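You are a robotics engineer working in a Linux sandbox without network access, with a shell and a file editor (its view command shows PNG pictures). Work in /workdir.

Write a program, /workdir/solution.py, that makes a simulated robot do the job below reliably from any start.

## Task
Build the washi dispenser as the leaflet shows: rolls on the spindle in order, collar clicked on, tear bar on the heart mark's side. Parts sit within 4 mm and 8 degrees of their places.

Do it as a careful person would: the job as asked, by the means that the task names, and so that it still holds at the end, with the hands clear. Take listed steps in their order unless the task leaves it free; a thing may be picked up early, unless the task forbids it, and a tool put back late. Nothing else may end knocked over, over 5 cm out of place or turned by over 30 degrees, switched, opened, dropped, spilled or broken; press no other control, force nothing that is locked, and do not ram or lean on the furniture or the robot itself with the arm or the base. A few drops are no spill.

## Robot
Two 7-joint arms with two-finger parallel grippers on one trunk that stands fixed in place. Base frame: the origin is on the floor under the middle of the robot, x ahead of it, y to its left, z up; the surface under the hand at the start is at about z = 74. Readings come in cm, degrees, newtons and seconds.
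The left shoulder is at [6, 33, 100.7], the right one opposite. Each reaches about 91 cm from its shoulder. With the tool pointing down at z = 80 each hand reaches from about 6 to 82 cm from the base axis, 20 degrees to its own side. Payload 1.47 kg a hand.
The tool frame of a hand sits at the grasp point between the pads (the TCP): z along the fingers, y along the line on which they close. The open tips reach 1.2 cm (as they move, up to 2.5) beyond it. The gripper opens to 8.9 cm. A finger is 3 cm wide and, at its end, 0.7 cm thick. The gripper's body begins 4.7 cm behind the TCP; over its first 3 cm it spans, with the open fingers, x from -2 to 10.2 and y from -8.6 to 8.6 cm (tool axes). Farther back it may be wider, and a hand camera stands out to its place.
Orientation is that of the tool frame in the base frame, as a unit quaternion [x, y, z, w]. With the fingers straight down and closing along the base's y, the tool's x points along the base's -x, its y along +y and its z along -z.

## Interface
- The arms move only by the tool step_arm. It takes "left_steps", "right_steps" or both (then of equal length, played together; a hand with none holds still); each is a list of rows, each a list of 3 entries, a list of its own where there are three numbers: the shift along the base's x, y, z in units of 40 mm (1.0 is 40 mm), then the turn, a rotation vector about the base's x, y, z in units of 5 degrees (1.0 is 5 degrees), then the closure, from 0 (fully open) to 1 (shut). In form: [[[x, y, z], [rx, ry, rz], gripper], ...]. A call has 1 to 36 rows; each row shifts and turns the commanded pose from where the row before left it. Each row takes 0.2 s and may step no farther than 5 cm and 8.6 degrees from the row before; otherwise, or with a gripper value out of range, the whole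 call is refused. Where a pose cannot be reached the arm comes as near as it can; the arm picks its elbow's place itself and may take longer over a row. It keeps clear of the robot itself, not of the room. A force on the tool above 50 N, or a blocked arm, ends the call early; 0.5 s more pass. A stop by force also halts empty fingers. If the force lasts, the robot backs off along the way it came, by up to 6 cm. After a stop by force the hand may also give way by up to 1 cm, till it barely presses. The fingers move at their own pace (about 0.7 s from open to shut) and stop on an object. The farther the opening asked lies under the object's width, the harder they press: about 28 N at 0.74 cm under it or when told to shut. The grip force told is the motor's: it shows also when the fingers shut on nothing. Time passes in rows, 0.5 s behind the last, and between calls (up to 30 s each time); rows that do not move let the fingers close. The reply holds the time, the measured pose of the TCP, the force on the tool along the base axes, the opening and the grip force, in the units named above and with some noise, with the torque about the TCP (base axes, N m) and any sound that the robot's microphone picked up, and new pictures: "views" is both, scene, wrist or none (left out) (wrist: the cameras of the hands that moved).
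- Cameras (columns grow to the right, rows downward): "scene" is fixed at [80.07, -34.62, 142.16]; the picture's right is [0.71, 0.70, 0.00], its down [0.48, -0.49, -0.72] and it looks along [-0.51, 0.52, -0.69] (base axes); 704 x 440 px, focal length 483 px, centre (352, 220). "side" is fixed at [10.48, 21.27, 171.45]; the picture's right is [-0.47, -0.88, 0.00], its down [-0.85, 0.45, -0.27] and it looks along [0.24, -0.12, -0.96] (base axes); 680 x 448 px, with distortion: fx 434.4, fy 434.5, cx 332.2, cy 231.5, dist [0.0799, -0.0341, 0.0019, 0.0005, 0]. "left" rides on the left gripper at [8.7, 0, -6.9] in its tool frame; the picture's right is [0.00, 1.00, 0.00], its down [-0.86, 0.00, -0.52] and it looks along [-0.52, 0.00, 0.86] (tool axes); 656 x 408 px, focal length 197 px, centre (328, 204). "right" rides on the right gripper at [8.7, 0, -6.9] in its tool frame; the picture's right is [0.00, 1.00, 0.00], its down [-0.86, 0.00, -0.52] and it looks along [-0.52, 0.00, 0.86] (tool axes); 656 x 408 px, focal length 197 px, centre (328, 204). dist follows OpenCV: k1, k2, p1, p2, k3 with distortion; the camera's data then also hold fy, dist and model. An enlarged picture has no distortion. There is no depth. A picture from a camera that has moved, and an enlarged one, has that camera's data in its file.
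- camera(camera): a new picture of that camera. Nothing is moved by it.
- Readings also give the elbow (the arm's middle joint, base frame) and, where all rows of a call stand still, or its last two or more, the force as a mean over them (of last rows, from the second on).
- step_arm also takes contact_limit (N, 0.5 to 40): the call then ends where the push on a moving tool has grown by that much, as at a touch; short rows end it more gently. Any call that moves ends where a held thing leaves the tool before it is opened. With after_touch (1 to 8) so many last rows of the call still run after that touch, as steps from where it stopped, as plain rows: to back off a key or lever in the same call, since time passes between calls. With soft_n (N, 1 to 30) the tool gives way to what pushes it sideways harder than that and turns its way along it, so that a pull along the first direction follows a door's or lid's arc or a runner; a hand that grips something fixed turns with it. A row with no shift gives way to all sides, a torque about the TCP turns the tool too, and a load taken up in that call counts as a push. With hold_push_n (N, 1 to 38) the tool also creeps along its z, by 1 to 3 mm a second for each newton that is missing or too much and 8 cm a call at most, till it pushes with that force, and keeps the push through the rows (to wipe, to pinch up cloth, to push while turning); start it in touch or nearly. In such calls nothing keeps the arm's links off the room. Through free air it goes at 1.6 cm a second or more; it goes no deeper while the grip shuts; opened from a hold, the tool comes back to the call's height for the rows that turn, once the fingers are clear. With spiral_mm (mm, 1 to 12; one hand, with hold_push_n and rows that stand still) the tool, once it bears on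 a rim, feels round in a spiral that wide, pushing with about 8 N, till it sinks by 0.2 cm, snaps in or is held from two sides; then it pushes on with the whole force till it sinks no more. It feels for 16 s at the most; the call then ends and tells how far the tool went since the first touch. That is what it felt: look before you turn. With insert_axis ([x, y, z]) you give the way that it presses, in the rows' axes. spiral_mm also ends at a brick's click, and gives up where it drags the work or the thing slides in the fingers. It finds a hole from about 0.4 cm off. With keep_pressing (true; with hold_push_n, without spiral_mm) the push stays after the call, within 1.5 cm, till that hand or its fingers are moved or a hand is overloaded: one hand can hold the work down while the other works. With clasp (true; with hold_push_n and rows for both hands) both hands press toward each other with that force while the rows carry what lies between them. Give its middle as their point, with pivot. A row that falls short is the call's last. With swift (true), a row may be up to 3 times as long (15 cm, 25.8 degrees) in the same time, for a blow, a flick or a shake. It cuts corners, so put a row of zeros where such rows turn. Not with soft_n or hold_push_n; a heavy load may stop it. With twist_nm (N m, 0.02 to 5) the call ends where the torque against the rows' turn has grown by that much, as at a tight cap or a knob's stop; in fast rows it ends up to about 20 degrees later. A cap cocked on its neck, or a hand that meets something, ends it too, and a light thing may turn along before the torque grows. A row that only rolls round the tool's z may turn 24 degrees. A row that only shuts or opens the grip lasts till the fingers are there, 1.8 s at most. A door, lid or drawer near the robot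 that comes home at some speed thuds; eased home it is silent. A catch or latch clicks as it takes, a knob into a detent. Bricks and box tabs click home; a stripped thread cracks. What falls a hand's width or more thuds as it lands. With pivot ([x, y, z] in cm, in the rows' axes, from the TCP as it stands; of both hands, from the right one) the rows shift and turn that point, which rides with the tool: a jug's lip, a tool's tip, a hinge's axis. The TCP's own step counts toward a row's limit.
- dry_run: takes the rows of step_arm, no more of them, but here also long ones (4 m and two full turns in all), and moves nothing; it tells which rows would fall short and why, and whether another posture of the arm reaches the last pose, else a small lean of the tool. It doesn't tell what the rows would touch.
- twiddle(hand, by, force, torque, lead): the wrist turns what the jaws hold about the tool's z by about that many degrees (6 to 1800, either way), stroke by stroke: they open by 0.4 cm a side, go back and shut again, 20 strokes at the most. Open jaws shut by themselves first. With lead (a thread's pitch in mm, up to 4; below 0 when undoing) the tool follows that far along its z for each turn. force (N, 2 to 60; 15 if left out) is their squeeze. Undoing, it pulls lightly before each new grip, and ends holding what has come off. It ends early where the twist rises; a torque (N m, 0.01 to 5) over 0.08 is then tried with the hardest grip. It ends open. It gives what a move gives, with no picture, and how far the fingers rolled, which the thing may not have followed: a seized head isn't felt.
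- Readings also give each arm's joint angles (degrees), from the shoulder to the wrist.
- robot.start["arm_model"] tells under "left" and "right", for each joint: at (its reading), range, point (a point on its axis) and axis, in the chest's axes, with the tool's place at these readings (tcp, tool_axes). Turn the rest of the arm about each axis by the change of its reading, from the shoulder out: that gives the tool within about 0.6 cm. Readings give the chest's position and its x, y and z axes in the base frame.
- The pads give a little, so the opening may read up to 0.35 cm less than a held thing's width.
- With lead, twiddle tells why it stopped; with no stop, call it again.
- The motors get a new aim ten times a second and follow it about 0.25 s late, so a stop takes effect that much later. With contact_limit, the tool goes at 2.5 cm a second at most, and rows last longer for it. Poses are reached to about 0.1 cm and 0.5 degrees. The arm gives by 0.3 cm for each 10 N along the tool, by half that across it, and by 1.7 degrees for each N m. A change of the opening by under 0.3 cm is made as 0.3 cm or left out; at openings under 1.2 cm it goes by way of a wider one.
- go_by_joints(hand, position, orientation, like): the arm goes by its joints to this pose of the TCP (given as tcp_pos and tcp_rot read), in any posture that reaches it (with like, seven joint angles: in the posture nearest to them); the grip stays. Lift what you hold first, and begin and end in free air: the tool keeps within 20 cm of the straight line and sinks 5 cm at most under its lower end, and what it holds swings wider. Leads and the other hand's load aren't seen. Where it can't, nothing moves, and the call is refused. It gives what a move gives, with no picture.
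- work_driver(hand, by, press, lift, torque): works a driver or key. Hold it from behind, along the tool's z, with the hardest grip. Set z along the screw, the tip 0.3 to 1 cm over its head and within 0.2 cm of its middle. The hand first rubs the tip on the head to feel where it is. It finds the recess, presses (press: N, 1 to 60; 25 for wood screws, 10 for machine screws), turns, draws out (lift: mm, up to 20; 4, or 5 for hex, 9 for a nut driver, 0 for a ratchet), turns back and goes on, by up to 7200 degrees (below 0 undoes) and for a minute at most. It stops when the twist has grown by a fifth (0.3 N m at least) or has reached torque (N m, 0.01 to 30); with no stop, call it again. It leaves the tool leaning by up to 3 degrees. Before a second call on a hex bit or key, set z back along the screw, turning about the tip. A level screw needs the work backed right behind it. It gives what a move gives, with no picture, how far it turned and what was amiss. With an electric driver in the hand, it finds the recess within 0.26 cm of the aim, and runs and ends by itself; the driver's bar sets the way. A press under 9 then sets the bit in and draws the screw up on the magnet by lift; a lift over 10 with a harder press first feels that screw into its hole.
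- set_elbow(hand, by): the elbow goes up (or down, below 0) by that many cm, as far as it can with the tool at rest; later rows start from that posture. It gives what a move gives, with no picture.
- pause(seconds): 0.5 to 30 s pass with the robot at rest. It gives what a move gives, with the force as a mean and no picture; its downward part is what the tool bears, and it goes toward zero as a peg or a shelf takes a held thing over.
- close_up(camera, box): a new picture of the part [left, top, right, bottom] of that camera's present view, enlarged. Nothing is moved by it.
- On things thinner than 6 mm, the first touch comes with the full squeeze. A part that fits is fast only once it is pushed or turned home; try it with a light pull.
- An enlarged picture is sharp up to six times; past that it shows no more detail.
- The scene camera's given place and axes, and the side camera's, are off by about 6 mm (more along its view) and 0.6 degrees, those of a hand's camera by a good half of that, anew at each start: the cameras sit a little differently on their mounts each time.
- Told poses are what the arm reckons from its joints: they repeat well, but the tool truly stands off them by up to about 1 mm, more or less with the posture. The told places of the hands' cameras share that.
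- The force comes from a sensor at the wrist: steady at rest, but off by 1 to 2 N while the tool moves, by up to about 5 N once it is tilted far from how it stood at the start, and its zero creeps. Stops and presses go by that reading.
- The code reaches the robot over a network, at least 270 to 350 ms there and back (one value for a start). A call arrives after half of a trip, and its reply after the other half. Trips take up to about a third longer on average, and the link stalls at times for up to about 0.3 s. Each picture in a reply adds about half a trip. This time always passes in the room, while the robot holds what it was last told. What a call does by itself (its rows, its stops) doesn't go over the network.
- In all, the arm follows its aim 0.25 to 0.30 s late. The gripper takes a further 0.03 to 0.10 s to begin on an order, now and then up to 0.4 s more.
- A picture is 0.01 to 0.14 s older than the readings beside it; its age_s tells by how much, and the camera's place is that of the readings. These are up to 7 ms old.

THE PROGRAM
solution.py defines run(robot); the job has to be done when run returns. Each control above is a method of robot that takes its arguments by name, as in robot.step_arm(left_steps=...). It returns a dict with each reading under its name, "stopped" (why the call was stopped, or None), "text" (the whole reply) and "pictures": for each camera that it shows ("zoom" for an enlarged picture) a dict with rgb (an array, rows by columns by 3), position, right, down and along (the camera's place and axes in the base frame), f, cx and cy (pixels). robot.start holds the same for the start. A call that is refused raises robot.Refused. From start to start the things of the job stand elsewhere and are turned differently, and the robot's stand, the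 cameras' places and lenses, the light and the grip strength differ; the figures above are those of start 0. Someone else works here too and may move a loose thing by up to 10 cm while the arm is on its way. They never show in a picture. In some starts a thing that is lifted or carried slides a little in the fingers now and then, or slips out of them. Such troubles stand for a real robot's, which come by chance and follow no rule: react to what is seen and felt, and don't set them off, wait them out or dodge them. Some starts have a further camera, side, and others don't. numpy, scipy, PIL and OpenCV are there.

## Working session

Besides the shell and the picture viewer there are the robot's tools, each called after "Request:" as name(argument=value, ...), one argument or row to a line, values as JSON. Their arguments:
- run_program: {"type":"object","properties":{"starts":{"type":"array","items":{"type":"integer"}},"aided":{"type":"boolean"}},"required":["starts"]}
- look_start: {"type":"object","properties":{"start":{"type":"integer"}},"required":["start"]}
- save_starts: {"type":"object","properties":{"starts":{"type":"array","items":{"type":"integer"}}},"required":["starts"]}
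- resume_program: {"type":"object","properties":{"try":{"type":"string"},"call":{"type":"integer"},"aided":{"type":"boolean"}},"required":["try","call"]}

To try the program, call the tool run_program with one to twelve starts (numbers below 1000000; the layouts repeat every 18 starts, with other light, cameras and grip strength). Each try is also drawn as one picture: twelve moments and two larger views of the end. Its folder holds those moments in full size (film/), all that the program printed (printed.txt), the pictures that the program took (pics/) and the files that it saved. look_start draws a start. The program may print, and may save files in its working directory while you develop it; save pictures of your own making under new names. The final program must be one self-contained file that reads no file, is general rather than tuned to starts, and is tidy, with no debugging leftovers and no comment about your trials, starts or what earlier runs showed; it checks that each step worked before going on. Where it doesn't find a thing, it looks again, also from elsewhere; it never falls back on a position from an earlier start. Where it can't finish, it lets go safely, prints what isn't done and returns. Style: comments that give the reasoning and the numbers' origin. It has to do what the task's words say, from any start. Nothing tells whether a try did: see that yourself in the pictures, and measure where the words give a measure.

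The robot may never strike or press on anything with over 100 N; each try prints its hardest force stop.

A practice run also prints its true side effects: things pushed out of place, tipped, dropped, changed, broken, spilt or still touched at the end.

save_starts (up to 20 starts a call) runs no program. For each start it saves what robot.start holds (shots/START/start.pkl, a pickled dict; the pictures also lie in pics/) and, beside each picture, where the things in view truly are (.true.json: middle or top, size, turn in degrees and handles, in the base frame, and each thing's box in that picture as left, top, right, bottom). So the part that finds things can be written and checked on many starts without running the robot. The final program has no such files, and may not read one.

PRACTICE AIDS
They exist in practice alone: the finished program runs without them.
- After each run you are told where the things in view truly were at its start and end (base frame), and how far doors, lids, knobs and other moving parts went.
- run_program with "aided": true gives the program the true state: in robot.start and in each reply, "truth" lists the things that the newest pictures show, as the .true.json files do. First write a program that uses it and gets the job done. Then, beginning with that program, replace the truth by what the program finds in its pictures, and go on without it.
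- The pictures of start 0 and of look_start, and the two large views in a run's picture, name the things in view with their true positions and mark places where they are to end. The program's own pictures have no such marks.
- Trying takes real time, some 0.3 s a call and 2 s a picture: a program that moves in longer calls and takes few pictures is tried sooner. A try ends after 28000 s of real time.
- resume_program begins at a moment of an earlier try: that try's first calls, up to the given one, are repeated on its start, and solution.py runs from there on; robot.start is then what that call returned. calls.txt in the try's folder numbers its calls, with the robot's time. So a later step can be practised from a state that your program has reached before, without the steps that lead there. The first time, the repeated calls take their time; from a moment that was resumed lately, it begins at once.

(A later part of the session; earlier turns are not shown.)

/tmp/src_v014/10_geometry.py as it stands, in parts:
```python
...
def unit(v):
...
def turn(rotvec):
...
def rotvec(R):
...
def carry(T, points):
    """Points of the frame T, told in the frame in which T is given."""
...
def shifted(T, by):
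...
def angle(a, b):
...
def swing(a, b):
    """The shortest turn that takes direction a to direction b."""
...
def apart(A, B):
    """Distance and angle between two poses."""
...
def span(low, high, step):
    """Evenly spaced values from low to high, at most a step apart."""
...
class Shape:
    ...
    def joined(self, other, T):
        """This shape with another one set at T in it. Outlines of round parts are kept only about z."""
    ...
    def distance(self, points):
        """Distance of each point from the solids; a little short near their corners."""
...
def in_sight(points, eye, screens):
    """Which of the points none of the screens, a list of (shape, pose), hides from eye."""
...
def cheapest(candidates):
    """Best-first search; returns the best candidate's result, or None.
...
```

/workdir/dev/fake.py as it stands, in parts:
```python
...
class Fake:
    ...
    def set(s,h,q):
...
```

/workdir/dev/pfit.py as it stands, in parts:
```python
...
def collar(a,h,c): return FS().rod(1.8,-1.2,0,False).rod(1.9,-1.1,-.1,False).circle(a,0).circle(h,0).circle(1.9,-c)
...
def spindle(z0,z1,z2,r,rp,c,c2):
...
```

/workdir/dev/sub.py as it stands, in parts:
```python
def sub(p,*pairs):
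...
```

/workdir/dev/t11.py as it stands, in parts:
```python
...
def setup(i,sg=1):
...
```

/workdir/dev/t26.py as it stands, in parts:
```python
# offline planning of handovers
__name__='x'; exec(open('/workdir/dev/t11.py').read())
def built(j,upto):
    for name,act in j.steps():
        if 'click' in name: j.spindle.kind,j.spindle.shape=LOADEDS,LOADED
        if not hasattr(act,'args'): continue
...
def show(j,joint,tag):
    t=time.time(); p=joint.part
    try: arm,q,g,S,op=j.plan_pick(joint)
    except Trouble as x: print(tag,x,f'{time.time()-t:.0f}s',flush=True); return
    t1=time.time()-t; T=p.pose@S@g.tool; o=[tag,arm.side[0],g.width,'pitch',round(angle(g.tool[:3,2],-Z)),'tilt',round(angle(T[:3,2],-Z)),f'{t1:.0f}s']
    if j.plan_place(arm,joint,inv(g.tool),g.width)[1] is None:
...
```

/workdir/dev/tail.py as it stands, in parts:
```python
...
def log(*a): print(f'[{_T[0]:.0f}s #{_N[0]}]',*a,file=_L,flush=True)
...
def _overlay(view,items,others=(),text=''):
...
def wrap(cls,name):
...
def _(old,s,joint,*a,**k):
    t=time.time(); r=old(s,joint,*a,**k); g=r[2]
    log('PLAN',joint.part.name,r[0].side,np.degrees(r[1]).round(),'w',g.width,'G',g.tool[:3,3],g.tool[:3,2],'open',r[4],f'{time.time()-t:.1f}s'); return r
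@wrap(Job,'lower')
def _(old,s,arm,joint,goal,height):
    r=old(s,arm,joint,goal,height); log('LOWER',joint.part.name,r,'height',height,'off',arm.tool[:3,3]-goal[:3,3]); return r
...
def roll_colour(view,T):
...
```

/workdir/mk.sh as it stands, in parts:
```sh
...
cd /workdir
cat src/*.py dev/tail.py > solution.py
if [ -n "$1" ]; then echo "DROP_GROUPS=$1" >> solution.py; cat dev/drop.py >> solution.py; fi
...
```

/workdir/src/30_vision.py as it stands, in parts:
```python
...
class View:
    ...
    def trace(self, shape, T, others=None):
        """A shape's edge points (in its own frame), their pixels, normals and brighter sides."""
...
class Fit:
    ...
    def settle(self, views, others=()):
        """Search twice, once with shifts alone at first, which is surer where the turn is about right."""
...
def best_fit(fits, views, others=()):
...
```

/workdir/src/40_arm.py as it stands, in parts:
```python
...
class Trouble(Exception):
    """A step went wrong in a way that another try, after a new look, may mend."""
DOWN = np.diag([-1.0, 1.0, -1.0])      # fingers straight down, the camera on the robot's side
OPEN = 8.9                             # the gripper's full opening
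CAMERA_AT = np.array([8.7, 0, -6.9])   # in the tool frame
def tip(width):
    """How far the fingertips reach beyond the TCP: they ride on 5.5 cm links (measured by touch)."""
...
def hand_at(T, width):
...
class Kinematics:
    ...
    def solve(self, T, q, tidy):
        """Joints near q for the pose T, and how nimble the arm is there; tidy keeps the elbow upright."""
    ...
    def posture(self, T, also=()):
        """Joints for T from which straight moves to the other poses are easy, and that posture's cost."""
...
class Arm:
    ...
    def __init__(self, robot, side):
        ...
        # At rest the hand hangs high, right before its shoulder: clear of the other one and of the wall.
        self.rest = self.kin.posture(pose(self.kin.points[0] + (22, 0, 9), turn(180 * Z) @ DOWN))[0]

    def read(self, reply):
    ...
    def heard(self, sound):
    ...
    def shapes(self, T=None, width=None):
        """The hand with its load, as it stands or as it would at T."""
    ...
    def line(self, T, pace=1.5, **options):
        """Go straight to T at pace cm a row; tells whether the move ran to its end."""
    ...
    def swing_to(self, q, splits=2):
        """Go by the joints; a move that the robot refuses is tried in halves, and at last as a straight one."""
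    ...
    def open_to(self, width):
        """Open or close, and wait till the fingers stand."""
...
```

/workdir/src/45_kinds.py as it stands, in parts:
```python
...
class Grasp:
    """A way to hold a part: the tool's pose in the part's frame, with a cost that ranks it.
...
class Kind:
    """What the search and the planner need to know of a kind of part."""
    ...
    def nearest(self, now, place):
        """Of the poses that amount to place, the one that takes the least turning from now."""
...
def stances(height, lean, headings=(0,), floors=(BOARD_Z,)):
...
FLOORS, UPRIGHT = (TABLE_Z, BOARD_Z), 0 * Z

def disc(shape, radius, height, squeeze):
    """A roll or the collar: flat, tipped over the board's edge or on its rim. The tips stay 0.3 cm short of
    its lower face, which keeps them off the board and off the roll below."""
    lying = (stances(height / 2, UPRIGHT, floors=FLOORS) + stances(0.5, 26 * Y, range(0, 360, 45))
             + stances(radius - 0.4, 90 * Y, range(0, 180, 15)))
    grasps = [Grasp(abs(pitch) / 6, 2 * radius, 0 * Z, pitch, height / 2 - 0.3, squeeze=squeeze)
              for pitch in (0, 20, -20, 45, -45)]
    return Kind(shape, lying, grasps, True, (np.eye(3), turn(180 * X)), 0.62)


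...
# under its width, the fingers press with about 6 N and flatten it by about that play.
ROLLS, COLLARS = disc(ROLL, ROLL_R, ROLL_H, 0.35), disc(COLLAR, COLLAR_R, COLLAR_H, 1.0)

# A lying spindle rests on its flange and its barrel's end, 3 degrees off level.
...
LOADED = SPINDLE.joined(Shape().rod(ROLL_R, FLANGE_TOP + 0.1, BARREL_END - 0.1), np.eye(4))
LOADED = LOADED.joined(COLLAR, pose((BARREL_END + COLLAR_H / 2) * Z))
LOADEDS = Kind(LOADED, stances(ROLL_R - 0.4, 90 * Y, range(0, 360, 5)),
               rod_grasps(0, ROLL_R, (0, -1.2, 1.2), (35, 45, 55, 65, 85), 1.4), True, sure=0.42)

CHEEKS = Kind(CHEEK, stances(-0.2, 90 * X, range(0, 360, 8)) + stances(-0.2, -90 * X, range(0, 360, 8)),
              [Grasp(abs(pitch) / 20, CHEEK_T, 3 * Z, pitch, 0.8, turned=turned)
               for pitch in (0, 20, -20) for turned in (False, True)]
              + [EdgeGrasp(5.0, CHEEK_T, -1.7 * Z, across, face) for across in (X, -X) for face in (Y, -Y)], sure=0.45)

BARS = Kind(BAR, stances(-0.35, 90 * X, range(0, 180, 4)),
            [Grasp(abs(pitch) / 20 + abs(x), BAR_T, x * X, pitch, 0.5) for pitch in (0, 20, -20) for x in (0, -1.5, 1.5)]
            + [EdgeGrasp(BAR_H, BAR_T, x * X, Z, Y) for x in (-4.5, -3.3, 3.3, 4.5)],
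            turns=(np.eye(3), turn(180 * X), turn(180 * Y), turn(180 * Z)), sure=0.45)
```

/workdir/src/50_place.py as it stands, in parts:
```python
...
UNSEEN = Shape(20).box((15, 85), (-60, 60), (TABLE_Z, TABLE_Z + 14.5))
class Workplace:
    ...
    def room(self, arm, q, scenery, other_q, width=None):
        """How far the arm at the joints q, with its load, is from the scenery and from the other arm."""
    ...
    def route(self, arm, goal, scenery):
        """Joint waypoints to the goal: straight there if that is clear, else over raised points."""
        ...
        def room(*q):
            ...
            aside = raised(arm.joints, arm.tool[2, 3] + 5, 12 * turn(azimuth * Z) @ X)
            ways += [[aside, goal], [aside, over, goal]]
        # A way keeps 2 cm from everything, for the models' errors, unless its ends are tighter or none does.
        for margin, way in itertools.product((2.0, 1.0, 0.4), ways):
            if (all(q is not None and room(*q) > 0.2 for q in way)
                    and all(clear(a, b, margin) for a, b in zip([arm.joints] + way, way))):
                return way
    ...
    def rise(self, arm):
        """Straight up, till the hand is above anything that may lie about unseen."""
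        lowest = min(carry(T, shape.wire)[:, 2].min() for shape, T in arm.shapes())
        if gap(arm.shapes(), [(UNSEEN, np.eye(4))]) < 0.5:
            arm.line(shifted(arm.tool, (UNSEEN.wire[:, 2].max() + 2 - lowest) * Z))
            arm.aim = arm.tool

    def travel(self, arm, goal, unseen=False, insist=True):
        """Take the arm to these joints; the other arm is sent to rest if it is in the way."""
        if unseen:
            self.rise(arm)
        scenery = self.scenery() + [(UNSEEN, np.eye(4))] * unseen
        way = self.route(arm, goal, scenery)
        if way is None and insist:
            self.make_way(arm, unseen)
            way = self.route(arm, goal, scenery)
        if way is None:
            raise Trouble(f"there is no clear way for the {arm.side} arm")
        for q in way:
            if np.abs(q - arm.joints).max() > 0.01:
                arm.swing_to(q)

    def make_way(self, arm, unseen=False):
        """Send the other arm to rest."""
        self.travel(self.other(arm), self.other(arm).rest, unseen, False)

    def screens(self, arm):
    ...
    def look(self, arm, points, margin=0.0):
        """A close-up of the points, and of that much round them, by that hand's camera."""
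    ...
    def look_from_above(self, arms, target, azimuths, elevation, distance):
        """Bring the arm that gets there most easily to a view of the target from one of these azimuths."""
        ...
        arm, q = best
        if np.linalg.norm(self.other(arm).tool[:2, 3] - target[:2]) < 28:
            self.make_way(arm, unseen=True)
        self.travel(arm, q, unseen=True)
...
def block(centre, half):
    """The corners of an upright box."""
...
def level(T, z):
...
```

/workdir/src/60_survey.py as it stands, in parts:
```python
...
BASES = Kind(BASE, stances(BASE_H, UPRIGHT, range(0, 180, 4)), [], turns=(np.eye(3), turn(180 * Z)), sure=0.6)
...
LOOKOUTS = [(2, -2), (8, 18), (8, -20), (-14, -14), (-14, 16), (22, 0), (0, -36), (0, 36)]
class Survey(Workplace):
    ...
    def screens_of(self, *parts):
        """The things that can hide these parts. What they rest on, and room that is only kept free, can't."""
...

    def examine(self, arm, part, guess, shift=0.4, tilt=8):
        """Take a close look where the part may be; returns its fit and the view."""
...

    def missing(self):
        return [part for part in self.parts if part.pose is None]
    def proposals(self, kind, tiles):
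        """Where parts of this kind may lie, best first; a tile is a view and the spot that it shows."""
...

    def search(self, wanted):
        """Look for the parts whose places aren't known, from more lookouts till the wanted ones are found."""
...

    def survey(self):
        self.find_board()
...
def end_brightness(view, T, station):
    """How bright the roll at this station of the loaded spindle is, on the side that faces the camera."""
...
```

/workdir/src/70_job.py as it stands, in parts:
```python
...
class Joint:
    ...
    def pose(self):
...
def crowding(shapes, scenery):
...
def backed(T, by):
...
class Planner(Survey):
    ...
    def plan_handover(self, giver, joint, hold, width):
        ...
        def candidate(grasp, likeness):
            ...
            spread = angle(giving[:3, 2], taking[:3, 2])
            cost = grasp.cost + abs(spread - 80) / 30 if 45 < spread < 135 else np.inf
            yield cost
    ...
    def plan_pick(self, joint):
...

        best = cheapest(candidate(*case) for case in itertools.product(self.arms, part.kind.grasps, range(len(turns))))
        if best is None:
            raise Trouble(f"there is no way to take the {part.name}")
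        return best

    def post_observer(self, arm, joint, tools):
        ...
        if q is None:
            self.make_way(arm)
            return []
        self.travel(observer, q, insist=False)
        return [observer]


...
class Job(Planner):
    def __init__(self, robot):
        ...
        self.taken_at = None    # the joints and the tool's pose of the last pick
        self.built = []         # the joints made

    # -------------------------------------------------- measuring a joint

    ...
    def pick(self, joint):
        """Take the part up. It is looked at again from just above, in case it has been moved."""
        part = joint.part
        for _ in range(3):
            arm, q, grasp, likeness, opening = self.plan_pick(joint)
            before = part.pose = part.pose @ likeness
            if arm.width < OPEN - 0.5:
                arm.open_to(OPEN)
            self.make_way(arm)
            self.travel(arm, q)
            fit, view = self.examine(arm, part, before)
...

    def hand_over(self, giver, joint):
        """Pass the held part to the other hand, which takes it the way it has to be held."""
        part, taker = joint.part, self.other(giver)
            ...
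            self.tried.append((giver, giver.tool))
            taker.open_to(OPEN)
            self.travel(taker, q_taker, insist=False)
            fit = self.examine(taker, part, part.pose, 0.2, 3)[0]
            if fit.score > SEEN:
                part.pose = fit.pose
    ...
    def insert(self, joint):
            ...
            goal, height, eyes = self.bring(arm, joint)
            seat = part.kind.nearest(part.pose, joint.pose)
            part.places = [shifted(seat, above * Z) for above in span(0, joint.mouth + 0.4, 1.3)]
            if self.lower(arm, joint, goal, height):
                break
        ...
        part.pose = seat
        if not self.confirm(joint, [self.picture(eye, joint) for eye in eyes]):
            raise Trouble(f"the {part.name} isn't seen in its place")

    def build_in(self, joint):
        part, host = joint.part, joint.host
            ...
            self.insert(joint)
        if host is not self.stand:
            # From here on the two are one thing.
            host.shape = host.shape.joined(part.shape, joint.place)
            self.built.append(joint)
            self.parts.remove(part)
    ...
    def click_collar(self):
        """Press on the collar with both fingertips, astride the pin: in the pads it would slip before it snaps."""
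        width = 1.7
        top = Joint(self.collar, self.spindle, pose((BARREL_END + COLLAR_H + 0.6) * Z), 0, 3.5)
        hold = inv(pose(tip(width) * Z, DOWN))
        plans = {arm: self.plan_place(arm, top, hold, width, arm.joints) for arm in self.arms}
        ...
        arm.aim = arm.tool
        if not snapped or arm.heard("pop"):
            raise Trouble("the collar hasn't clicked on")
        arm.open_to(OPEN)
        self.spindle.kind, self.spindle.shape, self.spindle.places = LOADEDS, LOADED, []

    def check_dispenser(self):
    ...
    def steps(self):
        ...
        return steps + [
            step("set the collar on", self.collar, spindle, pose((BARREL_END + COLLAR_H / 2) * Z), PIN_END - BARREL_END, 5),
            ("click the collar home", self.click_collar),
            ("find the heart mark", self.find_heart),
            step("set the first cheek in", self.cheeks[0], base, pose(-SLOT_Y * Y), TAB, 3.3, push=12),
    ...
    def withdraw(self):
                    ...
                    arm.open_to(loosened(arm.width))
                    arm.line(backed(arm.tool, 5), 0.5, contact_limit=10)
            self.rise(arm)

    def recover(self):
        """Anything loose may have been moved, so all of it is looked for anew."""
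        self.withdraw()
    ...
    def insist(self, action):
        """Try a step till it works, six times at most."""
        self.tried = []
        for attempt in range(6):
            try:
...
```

```bash
cd /workdir && cat > /tmp/e4.py <<'E'
import sys,re; sys.path.insert(0,'dev')
from sub import sub
sub('src/40_arm.py','''self.kin.points[0] + (22, 0, 9)''','''self.kin.points[0] + (26, 0, 9)''')
sub('src/50_place.py',
'''            ways += [[aside, goal], [aside, over, goal]]
''','''            ways += [[aside, goal], [aside, over, goal]]
        for k, start in itertools.product((1, 2, 4), (arm.joints, up)):     # some joints first, then the others
            if start is not None:
                ways += [[start, np.r_[a[:k], b[k:]], goal] for a, b in ((start, goal), (goal, start))]
''',
'''        """Straight up, till the hand is above anything that may lie about unseen."""
        lowest = min(carry(T, shape.wire)[:, 2].min() for shape, T in arm.shapes())
        if gap(arm.shapes(), [(UNSEEN, np.eye(4))]) < 0.5:
            arm.line(shifted(arm.tool, (UNSEEN.wire[:, 2].max() + 2 - lowest) * Z))
            arm.aim = arm.tool

    def travel(self, arm, goal, unseen=False, insist=True):
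        """Take the arm to these joints; the other arm is sent to rest if it is in the way."""
        if unseen:
            self.rise(arm)
        scenery = self.scenery() + [(UNSEEN, np.eye(4))] * unseen
        way = self.route(arm, goal, scenery)
        if way is None and insist:
            self.make_way(arm, unseen)
            way = self.route(arm, goal, scenery)
        if way is None:
            raise Trouble(f"there is no clear way for the {arm.side} arm")
        for q in way:
            if np.abs(q - arm.joints).max() > 0.01:
                arm.swing_to(q)

    def make_way(self, arm, unseen=False):
        """Send the other arm to rest."""
        self.travel(self.other(arm), self.other(arm).rest, unseen, False)
''','''        """Straight up, till the hand is above anything that may lie about unseen or comes near the other arm."""
        T, q = arm.tool, arm.joints
        while gap(arm.shapes(T), [(UNSEEN, np.eye(4))]) < 1.5:
            q = arm.kin.solve(shifted(T, Z), q, 0)[0]
            if q is None or self.room(arm, q, [], self.other(arm).joints) < 1.5:
                break
            T = shifted(T, Z)
        if T is not arm.tool:
            arm.line(T, 0.5, contact_limit=15)
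            arm.aim = arm.tool

    def go(self, arm, goal, unseen):
        """Take the arm to these joints if there is a clear way; tells whether there was."""
        if unseen:
            self.rise(arm)
        way = self.route(arm, goal, self.scenery() + [(UNSEEN, np.eye(4))] * unseen)
        for q in way or []:
            if np.abs(q - arm.joints).max() > 0.02:
                arm.swing_to(q)
        return way is not None

    def make_way(self, arm, unseen=False):
        """Send the other arm to rest, after this one if this one shuts it in."""
        other = self.other(arm)
        return self.go(other, other.rest, unseen) or (self.go(arm, arm.rest, unseen) and self.go(other, other.rest, unseen))

    def travel(self, arm, goal, unseen=False):
        """Take the arm to these joints; the other arm is sent to rest if it is in the way."""
        if not (self.go(arm, goal, unseen) or (self.make_way(arm, unseen) and self.go(arm, goal, unseen))):
            raise Trouble(f"there is no clear way for the {arm.side} arm")
''',
'''        if np.linalg.norm(self.other(arm).tool[:2, 3] - target[:2]) < 28:
''','''        if apart(self.other(arm).tool, pose(target))[0] < 45:
''')

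sub('src/45_kinds.py',
'''def disc(shape, radius, height, squeeze):
    """A roll or the collar: flat, tipped over the board's edge or on its rim. The tips stay 0.3 cm short of
    its lower face, which keeps them off the board and off the roll below."""
''','''def disc(shape, radius, height, squeeze, either_way):
    """A roll or the collar: flat, tipped over the board's edge or on its rim. The tips stay 0.3 cm short of
    its far face, which keeps them off the board and off the roll below."""
''',
'''    grasps = [Grasp(abs(pitch) / 6, 2 * radius, 0 * Z, pitch, height / 2 - 0.3, squeeze=squeeze)
              for pitch in (0, 20, -20, 45, -45)]
    return Kind(shape, lying, grasps, True, (np.eye(3), turn(180 * X)), 0.62)
''','''    grasps = [Grasp(abs(pitch) / 6, 2 * radius, 0 * Z, side + pitch, height / 2 - 0.3, beyond, squeeze=squeeze)
              for side, beyond in ((0, -Z), (180, Z))[:2 - either_way] for pitch in (0, 20, -20, 45, -45)]
    return Kind(shape, lying, grasps, True, (np.eye(3), turn(180 * X))[:1 + either_way], 0.62)
''',
'''ROLLS, COLLARS = disc(ROLL, ROLL_R, ROLL_H, 0.35), disc(COLLAR, COLLAR_R, COLLAR_H, 1.0)
''','''ROLLS = disc(ROLL, ROLL_R, ROLL_H, 0.35, either_way=True)

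# The collar's faces look alike, but it clicks on only one way up, the way it is laid out.
COLLARS = disc(COLLAR, COLLAR_R, COLLAR_H, 1.0, either_way=False)
''',
'''CHEEKS = Kind(CHEEK, stances(-0.2, 90 * X, range(0, 360, 8)) + stances(-0.2, -90 * X, range(0, 360, 8)),
              [Grasp(abs(pitch) / 20, CHEEK_T, 3 * Z, pitch, 0.8, turned=turned)
               for pitch in (0, 20, -20) for turned in (False, True)]
''','''# A cheek that has fallen lies on either face or stands on its tab. It is taken by its faces, best from its top.
CHEEKS = Kind(CHEEK, stances(-0.2, 90 * X, range(0, 360, 8)) + stances(-0.2, -90 * X, range(0, 360, 8))
              + stances(TAB, UPRIGHT, range(0, 360, 6)),
              [Grasp(abs(pitch) / 20, CHEEK_T, np.array(point), pitch, 0.8, turn(pitch * Y) @ -Z, turned)
               for point, pitches in (((0, 0, 3), (0, 20, -20, 45, -45)), ((3.1, 0, 1.4), (90,)),
                                      ((-3.1, 0, 1.2), (-90,)), ((0, 0, -0.4), (180,)))
               for pitch in pitches for turned in (False, True)]
''',
'''BARS = Kind(BAR, stances(-0.35, 90 * X, range(0, 180, 4)),''','''BARS = Kind(BAR, stances(-0.35, 90 * X, range(0, 180, 4)) + stances(BAR_H / 2, UPRIGHT, range(0, 180, 4)),''')

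s=open('src/60_survey.py').read()
a=s.index('    def examine('); b=s.index('    def missing(')
s=s[:a]+'''    def examine(self, arm, part, guess, shift=0.4, tilt=4):
        """Take a close look where the part may be; returns its fit and the view."""
        view = self.look(arm, carry(guess, part.shape.wire), 1.5)
        guesses = [guess]
        if part.kind in (ROLLS, COLLARS):
            # A disc's face looks much the same when it is tipped as far the other way from the line of sight.
            sight = unit(view.eye - guess[:3, 3])
            face = 0.7 * np.sign(guess[:3, 2] @ sight) * guess[:3, 2]
            flip = swing(face, 2 * (face @ sight) * sight - face)
            guesses.append(pose(guess[:3, 3] + face - flip @ face, flip @ guess[:3, :3]))
            tilt *= 2
        return best_fit([part.kind.fit(part.shape, T, shift, tilt) for T in guesses], [view], self.screens_of(part)), view

    def grounded(self, part, T, eye):
        """One picture tells depth poorly, so slide the part along the line of sight till it rests on something."""
        ray = unit(T[:3, 3] - eye)
        holders = {CHEEKS: RACK_SLOTS, BARS: [BAR_REST]}.get(part.kind, [])
        for holder in holders + [STAND_ON_BOARD @ ON_STAND] * (part is self.spindle):
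            holder = part.kind.nearest(T, self.board.pose @ holder)
            slid = shifted(T, ray * (holder[2, 3] - T[2, 3]) / ray[2])
            if apart(T, holder)[0] < 2 and apart(slid, holder)[0] < 1 and apart(slid, holder)[1] < 9:
                return slid
        floors = [(TABLE, np.eye(4)), (BOARD, self.board.pose)]
        for thing in (self.base, self.stand, *self.holders):
            if thing is not part and thing.pose is not None:
                below = np.r_[carry(inv(thing.pose), T[:3, 3])[:2], thing.shape.wire[:, 2].min() + 0.5]
                floors += [(thing.shape, thing.pose)] * int(thing.shape.distance(below[None])[0] < 0)
        for step in span(-1, 1.6, 0.02):
            points = carry(shifted(T, step * ray), part.shape.wire)
            if min(shape.distance(carry(inv(F), points)).min() for shape, F in floors) < 0:
                return shifted(T, step * ray) if step > -1 else T
        return T

    def recognise(self, arm, part, guess):
        """The pose of a part of this kind at the guess, or None if the picture shows none; and the view."""
        def worth(fit):
            # A shape that is mostly hidden fits any straight edge.
            return fit.score * min(1, 2 * fit.count / len(view.trace(fit.shape, fit.pose)[0]))

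        fit, view = self.examine(arm, part, guess)
        if 0.2 < worth(fit) < part.kind.sure + 0.1 and part is not self.base:
            # What has fallen may lean on something.
            leanings = [pose(guess[:3, 3], turn(28 * turn(a * Z) @ X) @ guess[:3, :3]) for a in range(0, 360, 60)]
            fit = max(fit, *(part.kind.fit(part.shape, T, 0.7, 8).settle([view], self.screens_of(part))
                             for T in leanings), key=worth)
        if worth(fit) < part.kind.sure:
            return None, view
        return level(fit.pose, BOARD_Z + BASE_H) if part is self.base else self.grounded(part, fit.pose, view.eye), view

    def identify(self, arm, part, guess, refuted=()):
        """If a missing part of this kind is at the guess, note where, and return it. Of like shapes, colour decides."""
        if part is self.base:
            guess = BASES.nearest(part.last, guess)
        T, view = self.recognise(arm, part, guess)
        if T is None:
            return None
        if part.kind is ROLLS:
            part = self.rolls[roll_colour(view, T)]
        if part.kind is LOADEDS and end_brightness(view, T, -3.2) < end_brightness(view, T, 3):
            T = T @ pose(R=turn(180 * X))       # the pink roll is next to the flange, the black one to the collar
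        taken = [(twin.kind, twin.pose) for twin in self.parts if twin.pose is not None] + list(refuted)
        if part not in self.missing() or any(kind is part.kind and apart(T, there)[0] < 0.8 for kind, there in taken):
            return None
        part.pose = T
        return part

    def verify(self, part, eye):
        """A shape can fit other things' edges by chance, but hardly from two sides: look again from another one."""
        middle, points = carry(part.pose, part.shape.middle), carry(part.pose, part.shape.wire[::5])
        rays = {azimuth: turn(azimuth * Z) @ turn(-55 * Y) @ X for azimuth in range(0, 360, 30)}
        seen = {azimuth: in_sight(points, middle + 29 * ray, self.screens_of(part)).mean()
                for azimuth, ray in rays.items() if angle(ray, eye - middle) > 25}
        for share in (0.9, 0.6):
            azimuths = [azimuth for azimuth in seen if seen[azimuth] >= share * max(seen.values())]
            arm = self.look_from_above(self.arms, middle, azimuths, 55, 29)
            if arm:
                part.pose = self.recognise(arm, part, part.pose)[0]
                return

'''+s[b:]
a=s.index('    def search('); b=s.index('    def survey(')
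s=s[:a]+'''    def scan(self, arm, centre, refuted):
        """From one lookout, try the likely places and then the likely shapes; returns the parts found in new places."""
        fresh, tiles = [], []
        for part in self.missing():
            for guess in [part.last] + part.places:
                if part.pose is None and guess is not None:
                    found = self.identify(arm, part, guess, refuted)
                    if found and (apart(found.pose, guess)[0] > 1 or apart(found.pose, guess)[1] > 12):
                        fresh.append(found)
        for kind in dict.fromkeys(part.kind for part in self.missing()):
            if not tiles:
                spots = [centre + (x, y, 0) for x in (-12, 12) for y in (-16, 16)]
                tiles = [(self.look(arm, block(spot, (14, 18, 0))), spot) for spot in spots]
            misses = 0
            for score, guess in self.proposals(kind, tiles):
                sought = [part for part in self.missing() if part.kind is kind]
                if not sought or misses > 4 or score < 0.1:
                    break
                found = self.identify(arm, sought[0], guess, refuted)
                fresh += [found] if found else []
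                misses += not found
        return fresh

    def search(self, wanted):
        """Look for the parts whose places aren't known, from more lookouts till the wanted ones are found."""
        refuted = []
        for lookout in LOOKOUTS:
            centre = carry(self.board.pose, (*lookout, 0))
            for _ in range(3):      # a false find may have kept the true one from being tried
                arm = self.look_from_above(self.arms, centre, range(0, 360, 45), 85, 42)
                if not arm:
                    break
                eye, fresh = carry(arm.tool, CAMERA_AT), {part: part.pose for part in self.scan(arm, centre, refuted)}
                for part in fresh:
                    self.verify(part, eye)
                false = [(part.kind, T) for part, T in fresh.items() if part.pose is None]
                refuted += false
                if not false:
                    break
            if not set(wanted) & set(self.missing()):
                return
        raise Trouble("not found: " + ", ".join(part.name for part in self.missing()))

'''+s[b:]
open('src/60_survey.py','w').write(s)

sub('src/70_job.py',
'''        self.travel(observer, q, insist=False)
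        return [observer]
''','''        return [observer] if self.go(observer, q, False) else []
''',
'''            self.travel(taker, q_taker, insist=False)
            fit = self.examine(taker, part, part.pose, 0.2, 3)[0]
''','''            if not self.go(taker, q_taker, False):
                continue
            fit = self.examine(taker, part, part.pose, 0.2, 1.5)[0]
''',
'''if 45 < spread < 135 else np.inf''','''if 45 < spread < 150 else np.inf''',
'''        best = cheapest(candidate(*case) for case in itertools.product(self.arms, part.kind.grasps, range(len(turns))))
        if best is None:
            raise Trouble(f"there is no way to take the {part.name}")
        return best
''','''        return cheapest(candidate(*case) for case in itertools.product(self.arms, part.kind.grasps, range(len(turns))))

    def plan_drag(self, part, width):
        """The best way to draw a part into the open under the fingertips: (arm, joints, tool pose, shift)."""
        scenery, middle = self.scenery(part), carry(part.pose, part.shape.middle)
        top = next(z for z in np.arange(7, 0, -0.05) if part.shape.distance(carry(inv(part.pose), [middle + z * Z]))[0] < 0.05)
        things = self.scenery(part, self.board, *self.surroundings)

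        @functools.lru_cache(None)
        def path(azimuth, length):
            by = length * turn(azimuth * Z) @ X
            gaps = [gap([(part.shape, shifted(part.pose, share * by + 0.15 * Z))], things, 4) for share in span(0, 1, 0.1)]
            # It ends well on the board, but is not to be drawn up onto it.
            on_board = [(np.abs(carry(inv(self.board.pose), point)[:2]) < BOARD.wire.max(0)[:2] - margin).all()
                        for point, margin in ((middle, 0), (middle + by, 3))]
            if on_board[0] != on_board[1] or carry(inv(self.board.pose), middle + by)[0] < TABLE_FRONT + 6:
                return np.inf
            return length / 4 + 2 * (4 - gaps[-1]) + 10 * max(0, min(gaps[0], 0.3) - min(gaps))

        def candidate(arm, azimuth, length, yaw):
            by, T = length * turn(azimuth * Z) @ X, pose(middle + (top + tip(width)) * Z, turn(yaw * Z) @ DOWN)
            yield path(azimuth, length) + 3 * self.staleness(arm, shifted(T, by))
            yield crowding([shape for share in span(0, 1, 0.25) for shape in hand_at(shifted(T, share * by + 0.2 * Z), width)], things)
            q, cost = arm.kin.posture(backed(T, 6), (T, shifted(T, by)))
            yield cost
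            yield 0 if self.room(arm, q, scenery, self.other(arm).rest, OPEN) > 0.6 else np.inf
            return arm, q, T, by

        return cheapest(candidate(*case) for case in itertools.product(self.arms, range(0, 360, 20), (4, 7, 10, 14),
                                                                       range(0, 360, 45)))
''',
'''            arm, q, grasp, likeness, opening = self.plan_pick(joint)
''','''            plan = self.plan_pick(joint)
            if plan is None:
                self.drag(part)
                raise Trouble(f"the fingers had no room at the {part.name}")
            arm, q, grasp, likeness, opening = plan
''',
'''    def hand_over(self, giver, joint):
''','''    def drag(self, part):
        """Draw a part out of a tight spot. The rubber tips hold it better than the board does."""
        width = 2 * BARREL_R if part.kind is ROLLS else 0.0     # a roll is pressed on its rim
        plan = self.plan_drag(part, width)
        if plan:
            arm, q, T, by = plan
            self.tried.append((arm, shifted(T, by)))
            self.make_way(arm)
            self.travel(arm, q)
            arm.open_to(width)
            arm.line(shifted(T, -1.0 * Z), 0.2, contact_limit=4)
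            arm.line(shifted(arm.aim, by), 0.4, hold_push_n=7)
            arm.aim = arm.tool
            arm.line(shifted(arm.tool, 5 * Z), 0.5)
            arm.open_to(OPEN)
            part.pose = shifted(part.pose, by)

    def hand_over(self, giver, joint):
''',
'''        part = joint.part
        arm = next(''','''        part = joint.part
        seat = part.kind.nearest(part.pose, joint.pose)
        part.places = [shifted(seat, above * Z) for above in span(0, joint.mouth + 0.4, 1.3)] + part.places[-1:]
        arm = next(''',
'''            seat = part.kind.nearest(part.pose, joint.pose)
            part.places = [shifted(seat, above * Z) for above in span(0, joint.mouth + 0.4, 1.3)]
''','''            seat = part.kind.nearest(part.pose, joint.pose)
''',
'''        if not self.confirm(joint, [self.picture(eye, joint) for eye in eyes]):
            raise Trouble(f"the {part.name} isn't seen in its place")
''','''        if not self.confirm(joint, [self.picture(eye, joint) for eye in eyes]):
            raise Trouble(f"the {part.name} isn't seen in its place")
        self.make_way(arm)
''',
'''        if host is not self.stand:
            # From here on''','''        if part is self.collar:
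            self.click_collar()
        if host is not self.stand:
            # From here on''',
'''            host.shape = host.shape.joined(part.shape, joint.place)
''','''            host.shape = LOADED if part is self.collar else host.shape.joined(part.shape, joint.place)
''',
'''        width = 1.7
        top = Joint(self.collar, self.spindle, pose((BARREL_END + COLLAR_H + 0.6) * Z), 0, 3.5)
''','''        width = 1.7
        top = Joint(self.collar, self.spindle, pose((BARREL_END + COLLAR_H + 0.6) * Z), 0, 3.5)
''',
'''        if not snapped or arm.heard("pop"):
            raise Trouble("the collar hasn't clicked on")
        arm.open_to(OPEN)
        self.spindle.kind, self.spindle.shape, self.spindle.places = LOADEDS, LOADED, []
''','''        snapped = snapped and not arm.heard("pop")
        arm.open_to(OPEN)
        if not snapped:
            if self.pressed_in_vain:
                self.collar.pose = self.collar.pose @ pose(R=turn(180 * X))     # then it must be upside down
            self.pressed_in_vain = not self.pressed_in_vain
            raise Trouble("the collar hasn't clicked on")
        self.spindle.kind, self.spindle.places = LOADEDS, []
''',
'''        self.built = []         # the joints made
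''','''        self.built = []         # the joints made
        self.pressed_in_vain = False
''',
'''            step("set the collar on", self.collar, spindle, pose((BARREL_END + COLLAR_H / 2) * Z), PIN_END - BARREL_END, 5),
            ("click the collar home", self.click_collar),
''','''            step("click the collar on", self.collar, spindle, pose((BARREL_END + COLLAR_H / 2) * Z), PIN_END - BARREL_END, 5),
''',
'''                    arm.line(backed(arm.tool, 5), 0.5, contact_limit=10)
            self.rise(arm)
''','''                    arm.line(backed(arm.tool, 5), 0.5, contact_limit=10)
            self.rise(arm)
            if not arm.load and arm.width < OPEN - 0.5:
                arm.open_to(OPEN)
''',
'''        """Try a step till it works, six times at most."""
        self.tried = []
        for attempt in range(6):''','''        """Try a step till it works, eight times at most."""
        self.tried = []
        for attempt in range(8):''',
'''            if arm.width < OPEN - 0.5:
                arm.open_to(OPEN)
            self.make_way(arm)
''','''            self.make_way(arm)
''',
'''            taker.open_to(OPEN)
''','')
E
python3 /tmp/e4.py; python3 - <<'E'
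import sys; sys.path.insert(0,'/workdir/dev')
from sub import sub
import os; os.chdir('/workdir')
sub('dev/tail.py','''r=old(s,joint,*a,**k); g=r[2]
''','''r=old(s,joint,*a,**k)
    if r is None: log('PLAN none',joint.part.name,joint.part.pose[:3,3],rotvec(joint.part.pose),f'{time.time()-t:.1f}s'); return r
    g=r[2]
''')
open('dev/tail.py','a').write('''@wrap(Survey,'recognise')
def _(old,s,arm,part,guess):
    T,v=old(s,arm,part,guess)
    if T is not None:
        log('RECOG',part.name,T[:3,3],T[:3,2],T[:3,1]); cv2.imwrite(f'r{v.n:03d}_{part.name.split()[0]}.jpg',_overlay(v,[(part.shape,T)],s.screens_of(part),f'{v.n} {part.name}'))
    return T,v
@wrap(Survey,'verify')
def _(old,s,part,eye):
    T=part.pose; old(s,part,eye); log('VERIFY',part.name,T[:3,3],'REFUTED' if part.pose is None else np.array(apart(T,part.pose)))
@wrap(Planner,'plan_drag')
def _(old,s,part,w):
    t=time.time(); r=old(s,part,w); log('PLAND',part.name,*((r[0].side,r[2][:3,3],r[3]) if r else ()),f'{time.time()-t:.1f}s'); return r
''')
sub('dev/t11.py',"if 'click' in name: j.spindle.kind,j.spindle.shape=LOADEDS,LOADED","if 'heart' in name: j.spindle.kind,j.spindle.shape=LOADEDS,LOADED")
sub('dev/t26.py',"if 'click' in name:","if 'heart' in name:","""    try: arm,q,g,S,op=j.plan_pick(joint)
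    except Trouble as x: print(tag,x,f'{time.time()-t:.0f}s',flush=True); return
""","""    r=j.plan_pick(joint)
    if r is None:
        r=j.plan_drag(p,0.); print(tag,'DRAG',r and (r[0].side,r[2][:3,3],r[3]),f'{time.time()-t:.0f}s',flush=True); return
    arm,q,g,S,op=r
""","else:\n    rnd","""elif sys.argv[1]=='c':
    for i in (0,1,7):
        j=setup(i); joint=built(j,'collar'); j.collar.pose=joint.pose@pose(R=turn(180*X)); show(j,joint,(i,'collar'))
    j=setup(11); joint=built(j,'second cheek')
    for lean in (90*X,-90*X,90*Y,-90*Y,180*X,0*X,50*X):
        R=turn(40*Z)@turn(lean); joint.part.pose=pose([38,-2,75-(CHEEK.wire@R.T)[:,2].min()],R); show(j,joint,lean)
    for yaw in range(0,360,60):
        R=turn(yaw*Z)@turn(90*X); joint.part.pose=pose([31,23.1,75.3]-R@CHEEK.middle,R); show(j,joint,(yaw,round(gap([(CHEEK,joint.part.pose)],j.screens_of(joint.part)),1)))
else:
    rnd""")
E
(python3 dev/t26.py c > /tmp/a & python3 dev/t11.py 12 1 > /tmp/b; wait; cat /tmp/a /tmp/b)
```

```text
(0, 'collar') l 3.8 pitch 180 tilt 0 5s HAND 16.5 [ -7. -17.  10.] 3.8 [1.41 0.   2.26] 45 gap 1.3 1s
(1, 'collar') r 3.8 pitch 180 tilt 0 3s HAND 16.6 [-7. -4. 10.] 3.8 [-1.41  0.    2.26] 45 gap 1.3 1s
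(7, 'collar') r 3.8 pitch 180 tilt 0 5s HAND 16.7 [ -7. -17.  10.] 3.8 [-1.41  0.    2.26] 45 gap 1.3 1s
[90.  0.  0.] r 5.0 pitch 90 tilt 0 5s HAND 6.4 [  3. -17.  10.] 0.6 [0.   0.   4.69] 0 gap 2.4 3s
[-90.  -0.  -0.] l 5.0 pitch 90 tilt 0 5s HAND 7.2 [ 3. -4. 16.] 0.6 [0.   0.   4.69] 0 gap 2.4 1s
[ 0. 90.  0.] r 0.6 pitch 90 tilt 0 2s HAND 6.7 [  3. -17.  10.] 0.6 [0.   0.   4.69] 0 gap 0.8 1s
[ -0. -90.  -0.] l 0.6 pitch 90 tilt 0 2s HAND 6.6 [  3. -17.  10.] 0.6 [0.   0.   4.69] 0 gap 0.8 0s
[180.   0.   0.] r 0.6 pitch 180 tilt 0 1s HAND 11.0 [ 3. -4. 16.] 0.6 [ 1.2 -0.   4.2] 45 gap 1.2 0s
[0. 0. 0.] l 0.6 pitch 0 tilt 0 0s
[50.  0.  0.] r 0.6 pitch 0 tilt 50 0s
(0, np.float64(0.5)) DRAG ('left', array([31.  , 23.1 , 78.05]), array([4., 0., 0.])) 0s
(60, np.float64(-0.6)) DRAG ('left', array([31.  , 23.1 , 78.05]), array([-3.76, -1.37,  0.  ])) 0s
(120, np.float64(-0.5)) DRAG ('left', array([31.  , 23.1 , 78.05]), array([4., 0., 0.])) 1s
(180, np.float64(0.5)) DRAG ('left', array([31.  , 23.1 , 78.05]), array([4., 0., 0.])) 0s
(240, np.float64(-0.5)) DRAG ('left', array([31.  , 23.1 , 78.05]), array([4., 0., 0.])) 0s
(300, np.float64(-0.6)) DRAG ('left', array([31.  , 23.1 , 78.05]), array([-3.76, -1.37,  0.  ])) 2s
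== 12 [52.  26.6 76.7] [ 0.24 -0.97 -0.05]
  TROUBLE spindle the spindle has left the fingers
  TROUBLE pink roll the pink roll has left the fingers
  TROUBLE teal roll the teal roll has left the fingers
  TROUBLE orange roll the orange roll has left the fingers
  TROUBLE purple roll the purple roll has left the fingers
  TROUBLE black roll the black roll has left the fingers
  TROUBLE collar the collar has left the fingers
  TROUBLE first cheek the first cheek has left the fingers
  TROUBLE second cheek the second cheek has left the fingers
  TROUBLE spindle the spindle has left the fingers
  TROUBLE tear bar the tear bar has left the fingers
== 1 [ 76.7 -17.4  75.6] [ 0.64 -0.76 -0.05]Traceback (most recent call last):
  File "/workdir/dev/t11.py", line 38, in <module>
    c,q2,T2,h=j.plan_place(arm,joint,arm.hold,arm.width); j.travel(arm,q2)
                                                          ~~~~~~~~^^^^^^^^
  File "/workdir/src/50_place.py", line 124, in travel
    if not (self.go(arm, goal, unseen) or (self.make_way(arm, unseen) and self.go(arm, goal, unseen))):
            ~~~~~~~^^^^^^^^^^^^^^^^^^^
  File "/workdir/src/50_place.py", line 111, in go
    way = self.route(arm, goal, self.scenery() + [(UNSEEN, np.eye(4))] * unseen)
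  File "/workdir/src/50_place.py", line 75, in route
    if room(*goal) < 0.2:
       ~~~~^^^^^^^
TypeError: __main__.Workplace.route.<locals>.room() argument after * must be an iterable, not NoneType
```

```bash
cd /workdir && ls && wc -l src/*.py && cat mk.sh && ls runs 2>/dev/null | tail -5
```

```text
dev
mk.sh
mont.py
pics
runs
shots
solution.py
src
start0
tr.py
v
   253 src/10_geometry.py
    86 src/20_parts.py
   275 src/30_vision.py
   223 src/40_arm.py
   113 src/45_kinds.py
   165 src/50_place.py
   270 src/60_survey.py
   644 src/70_job.py
  2029 total
#!/bin/bash
cd /workdir
cat src/*.py dev/tail.py > solution.py
if [ -n "$1" ]; then echo "DROP_GROUPS=$1" >> solution.py; cat dev/drop.py >> solution.py; fi
python3 -c "import ast;ast.parse(open('solution.py').read())"
018_start313
018_start314
018_start315
018_start317
019_start306
```

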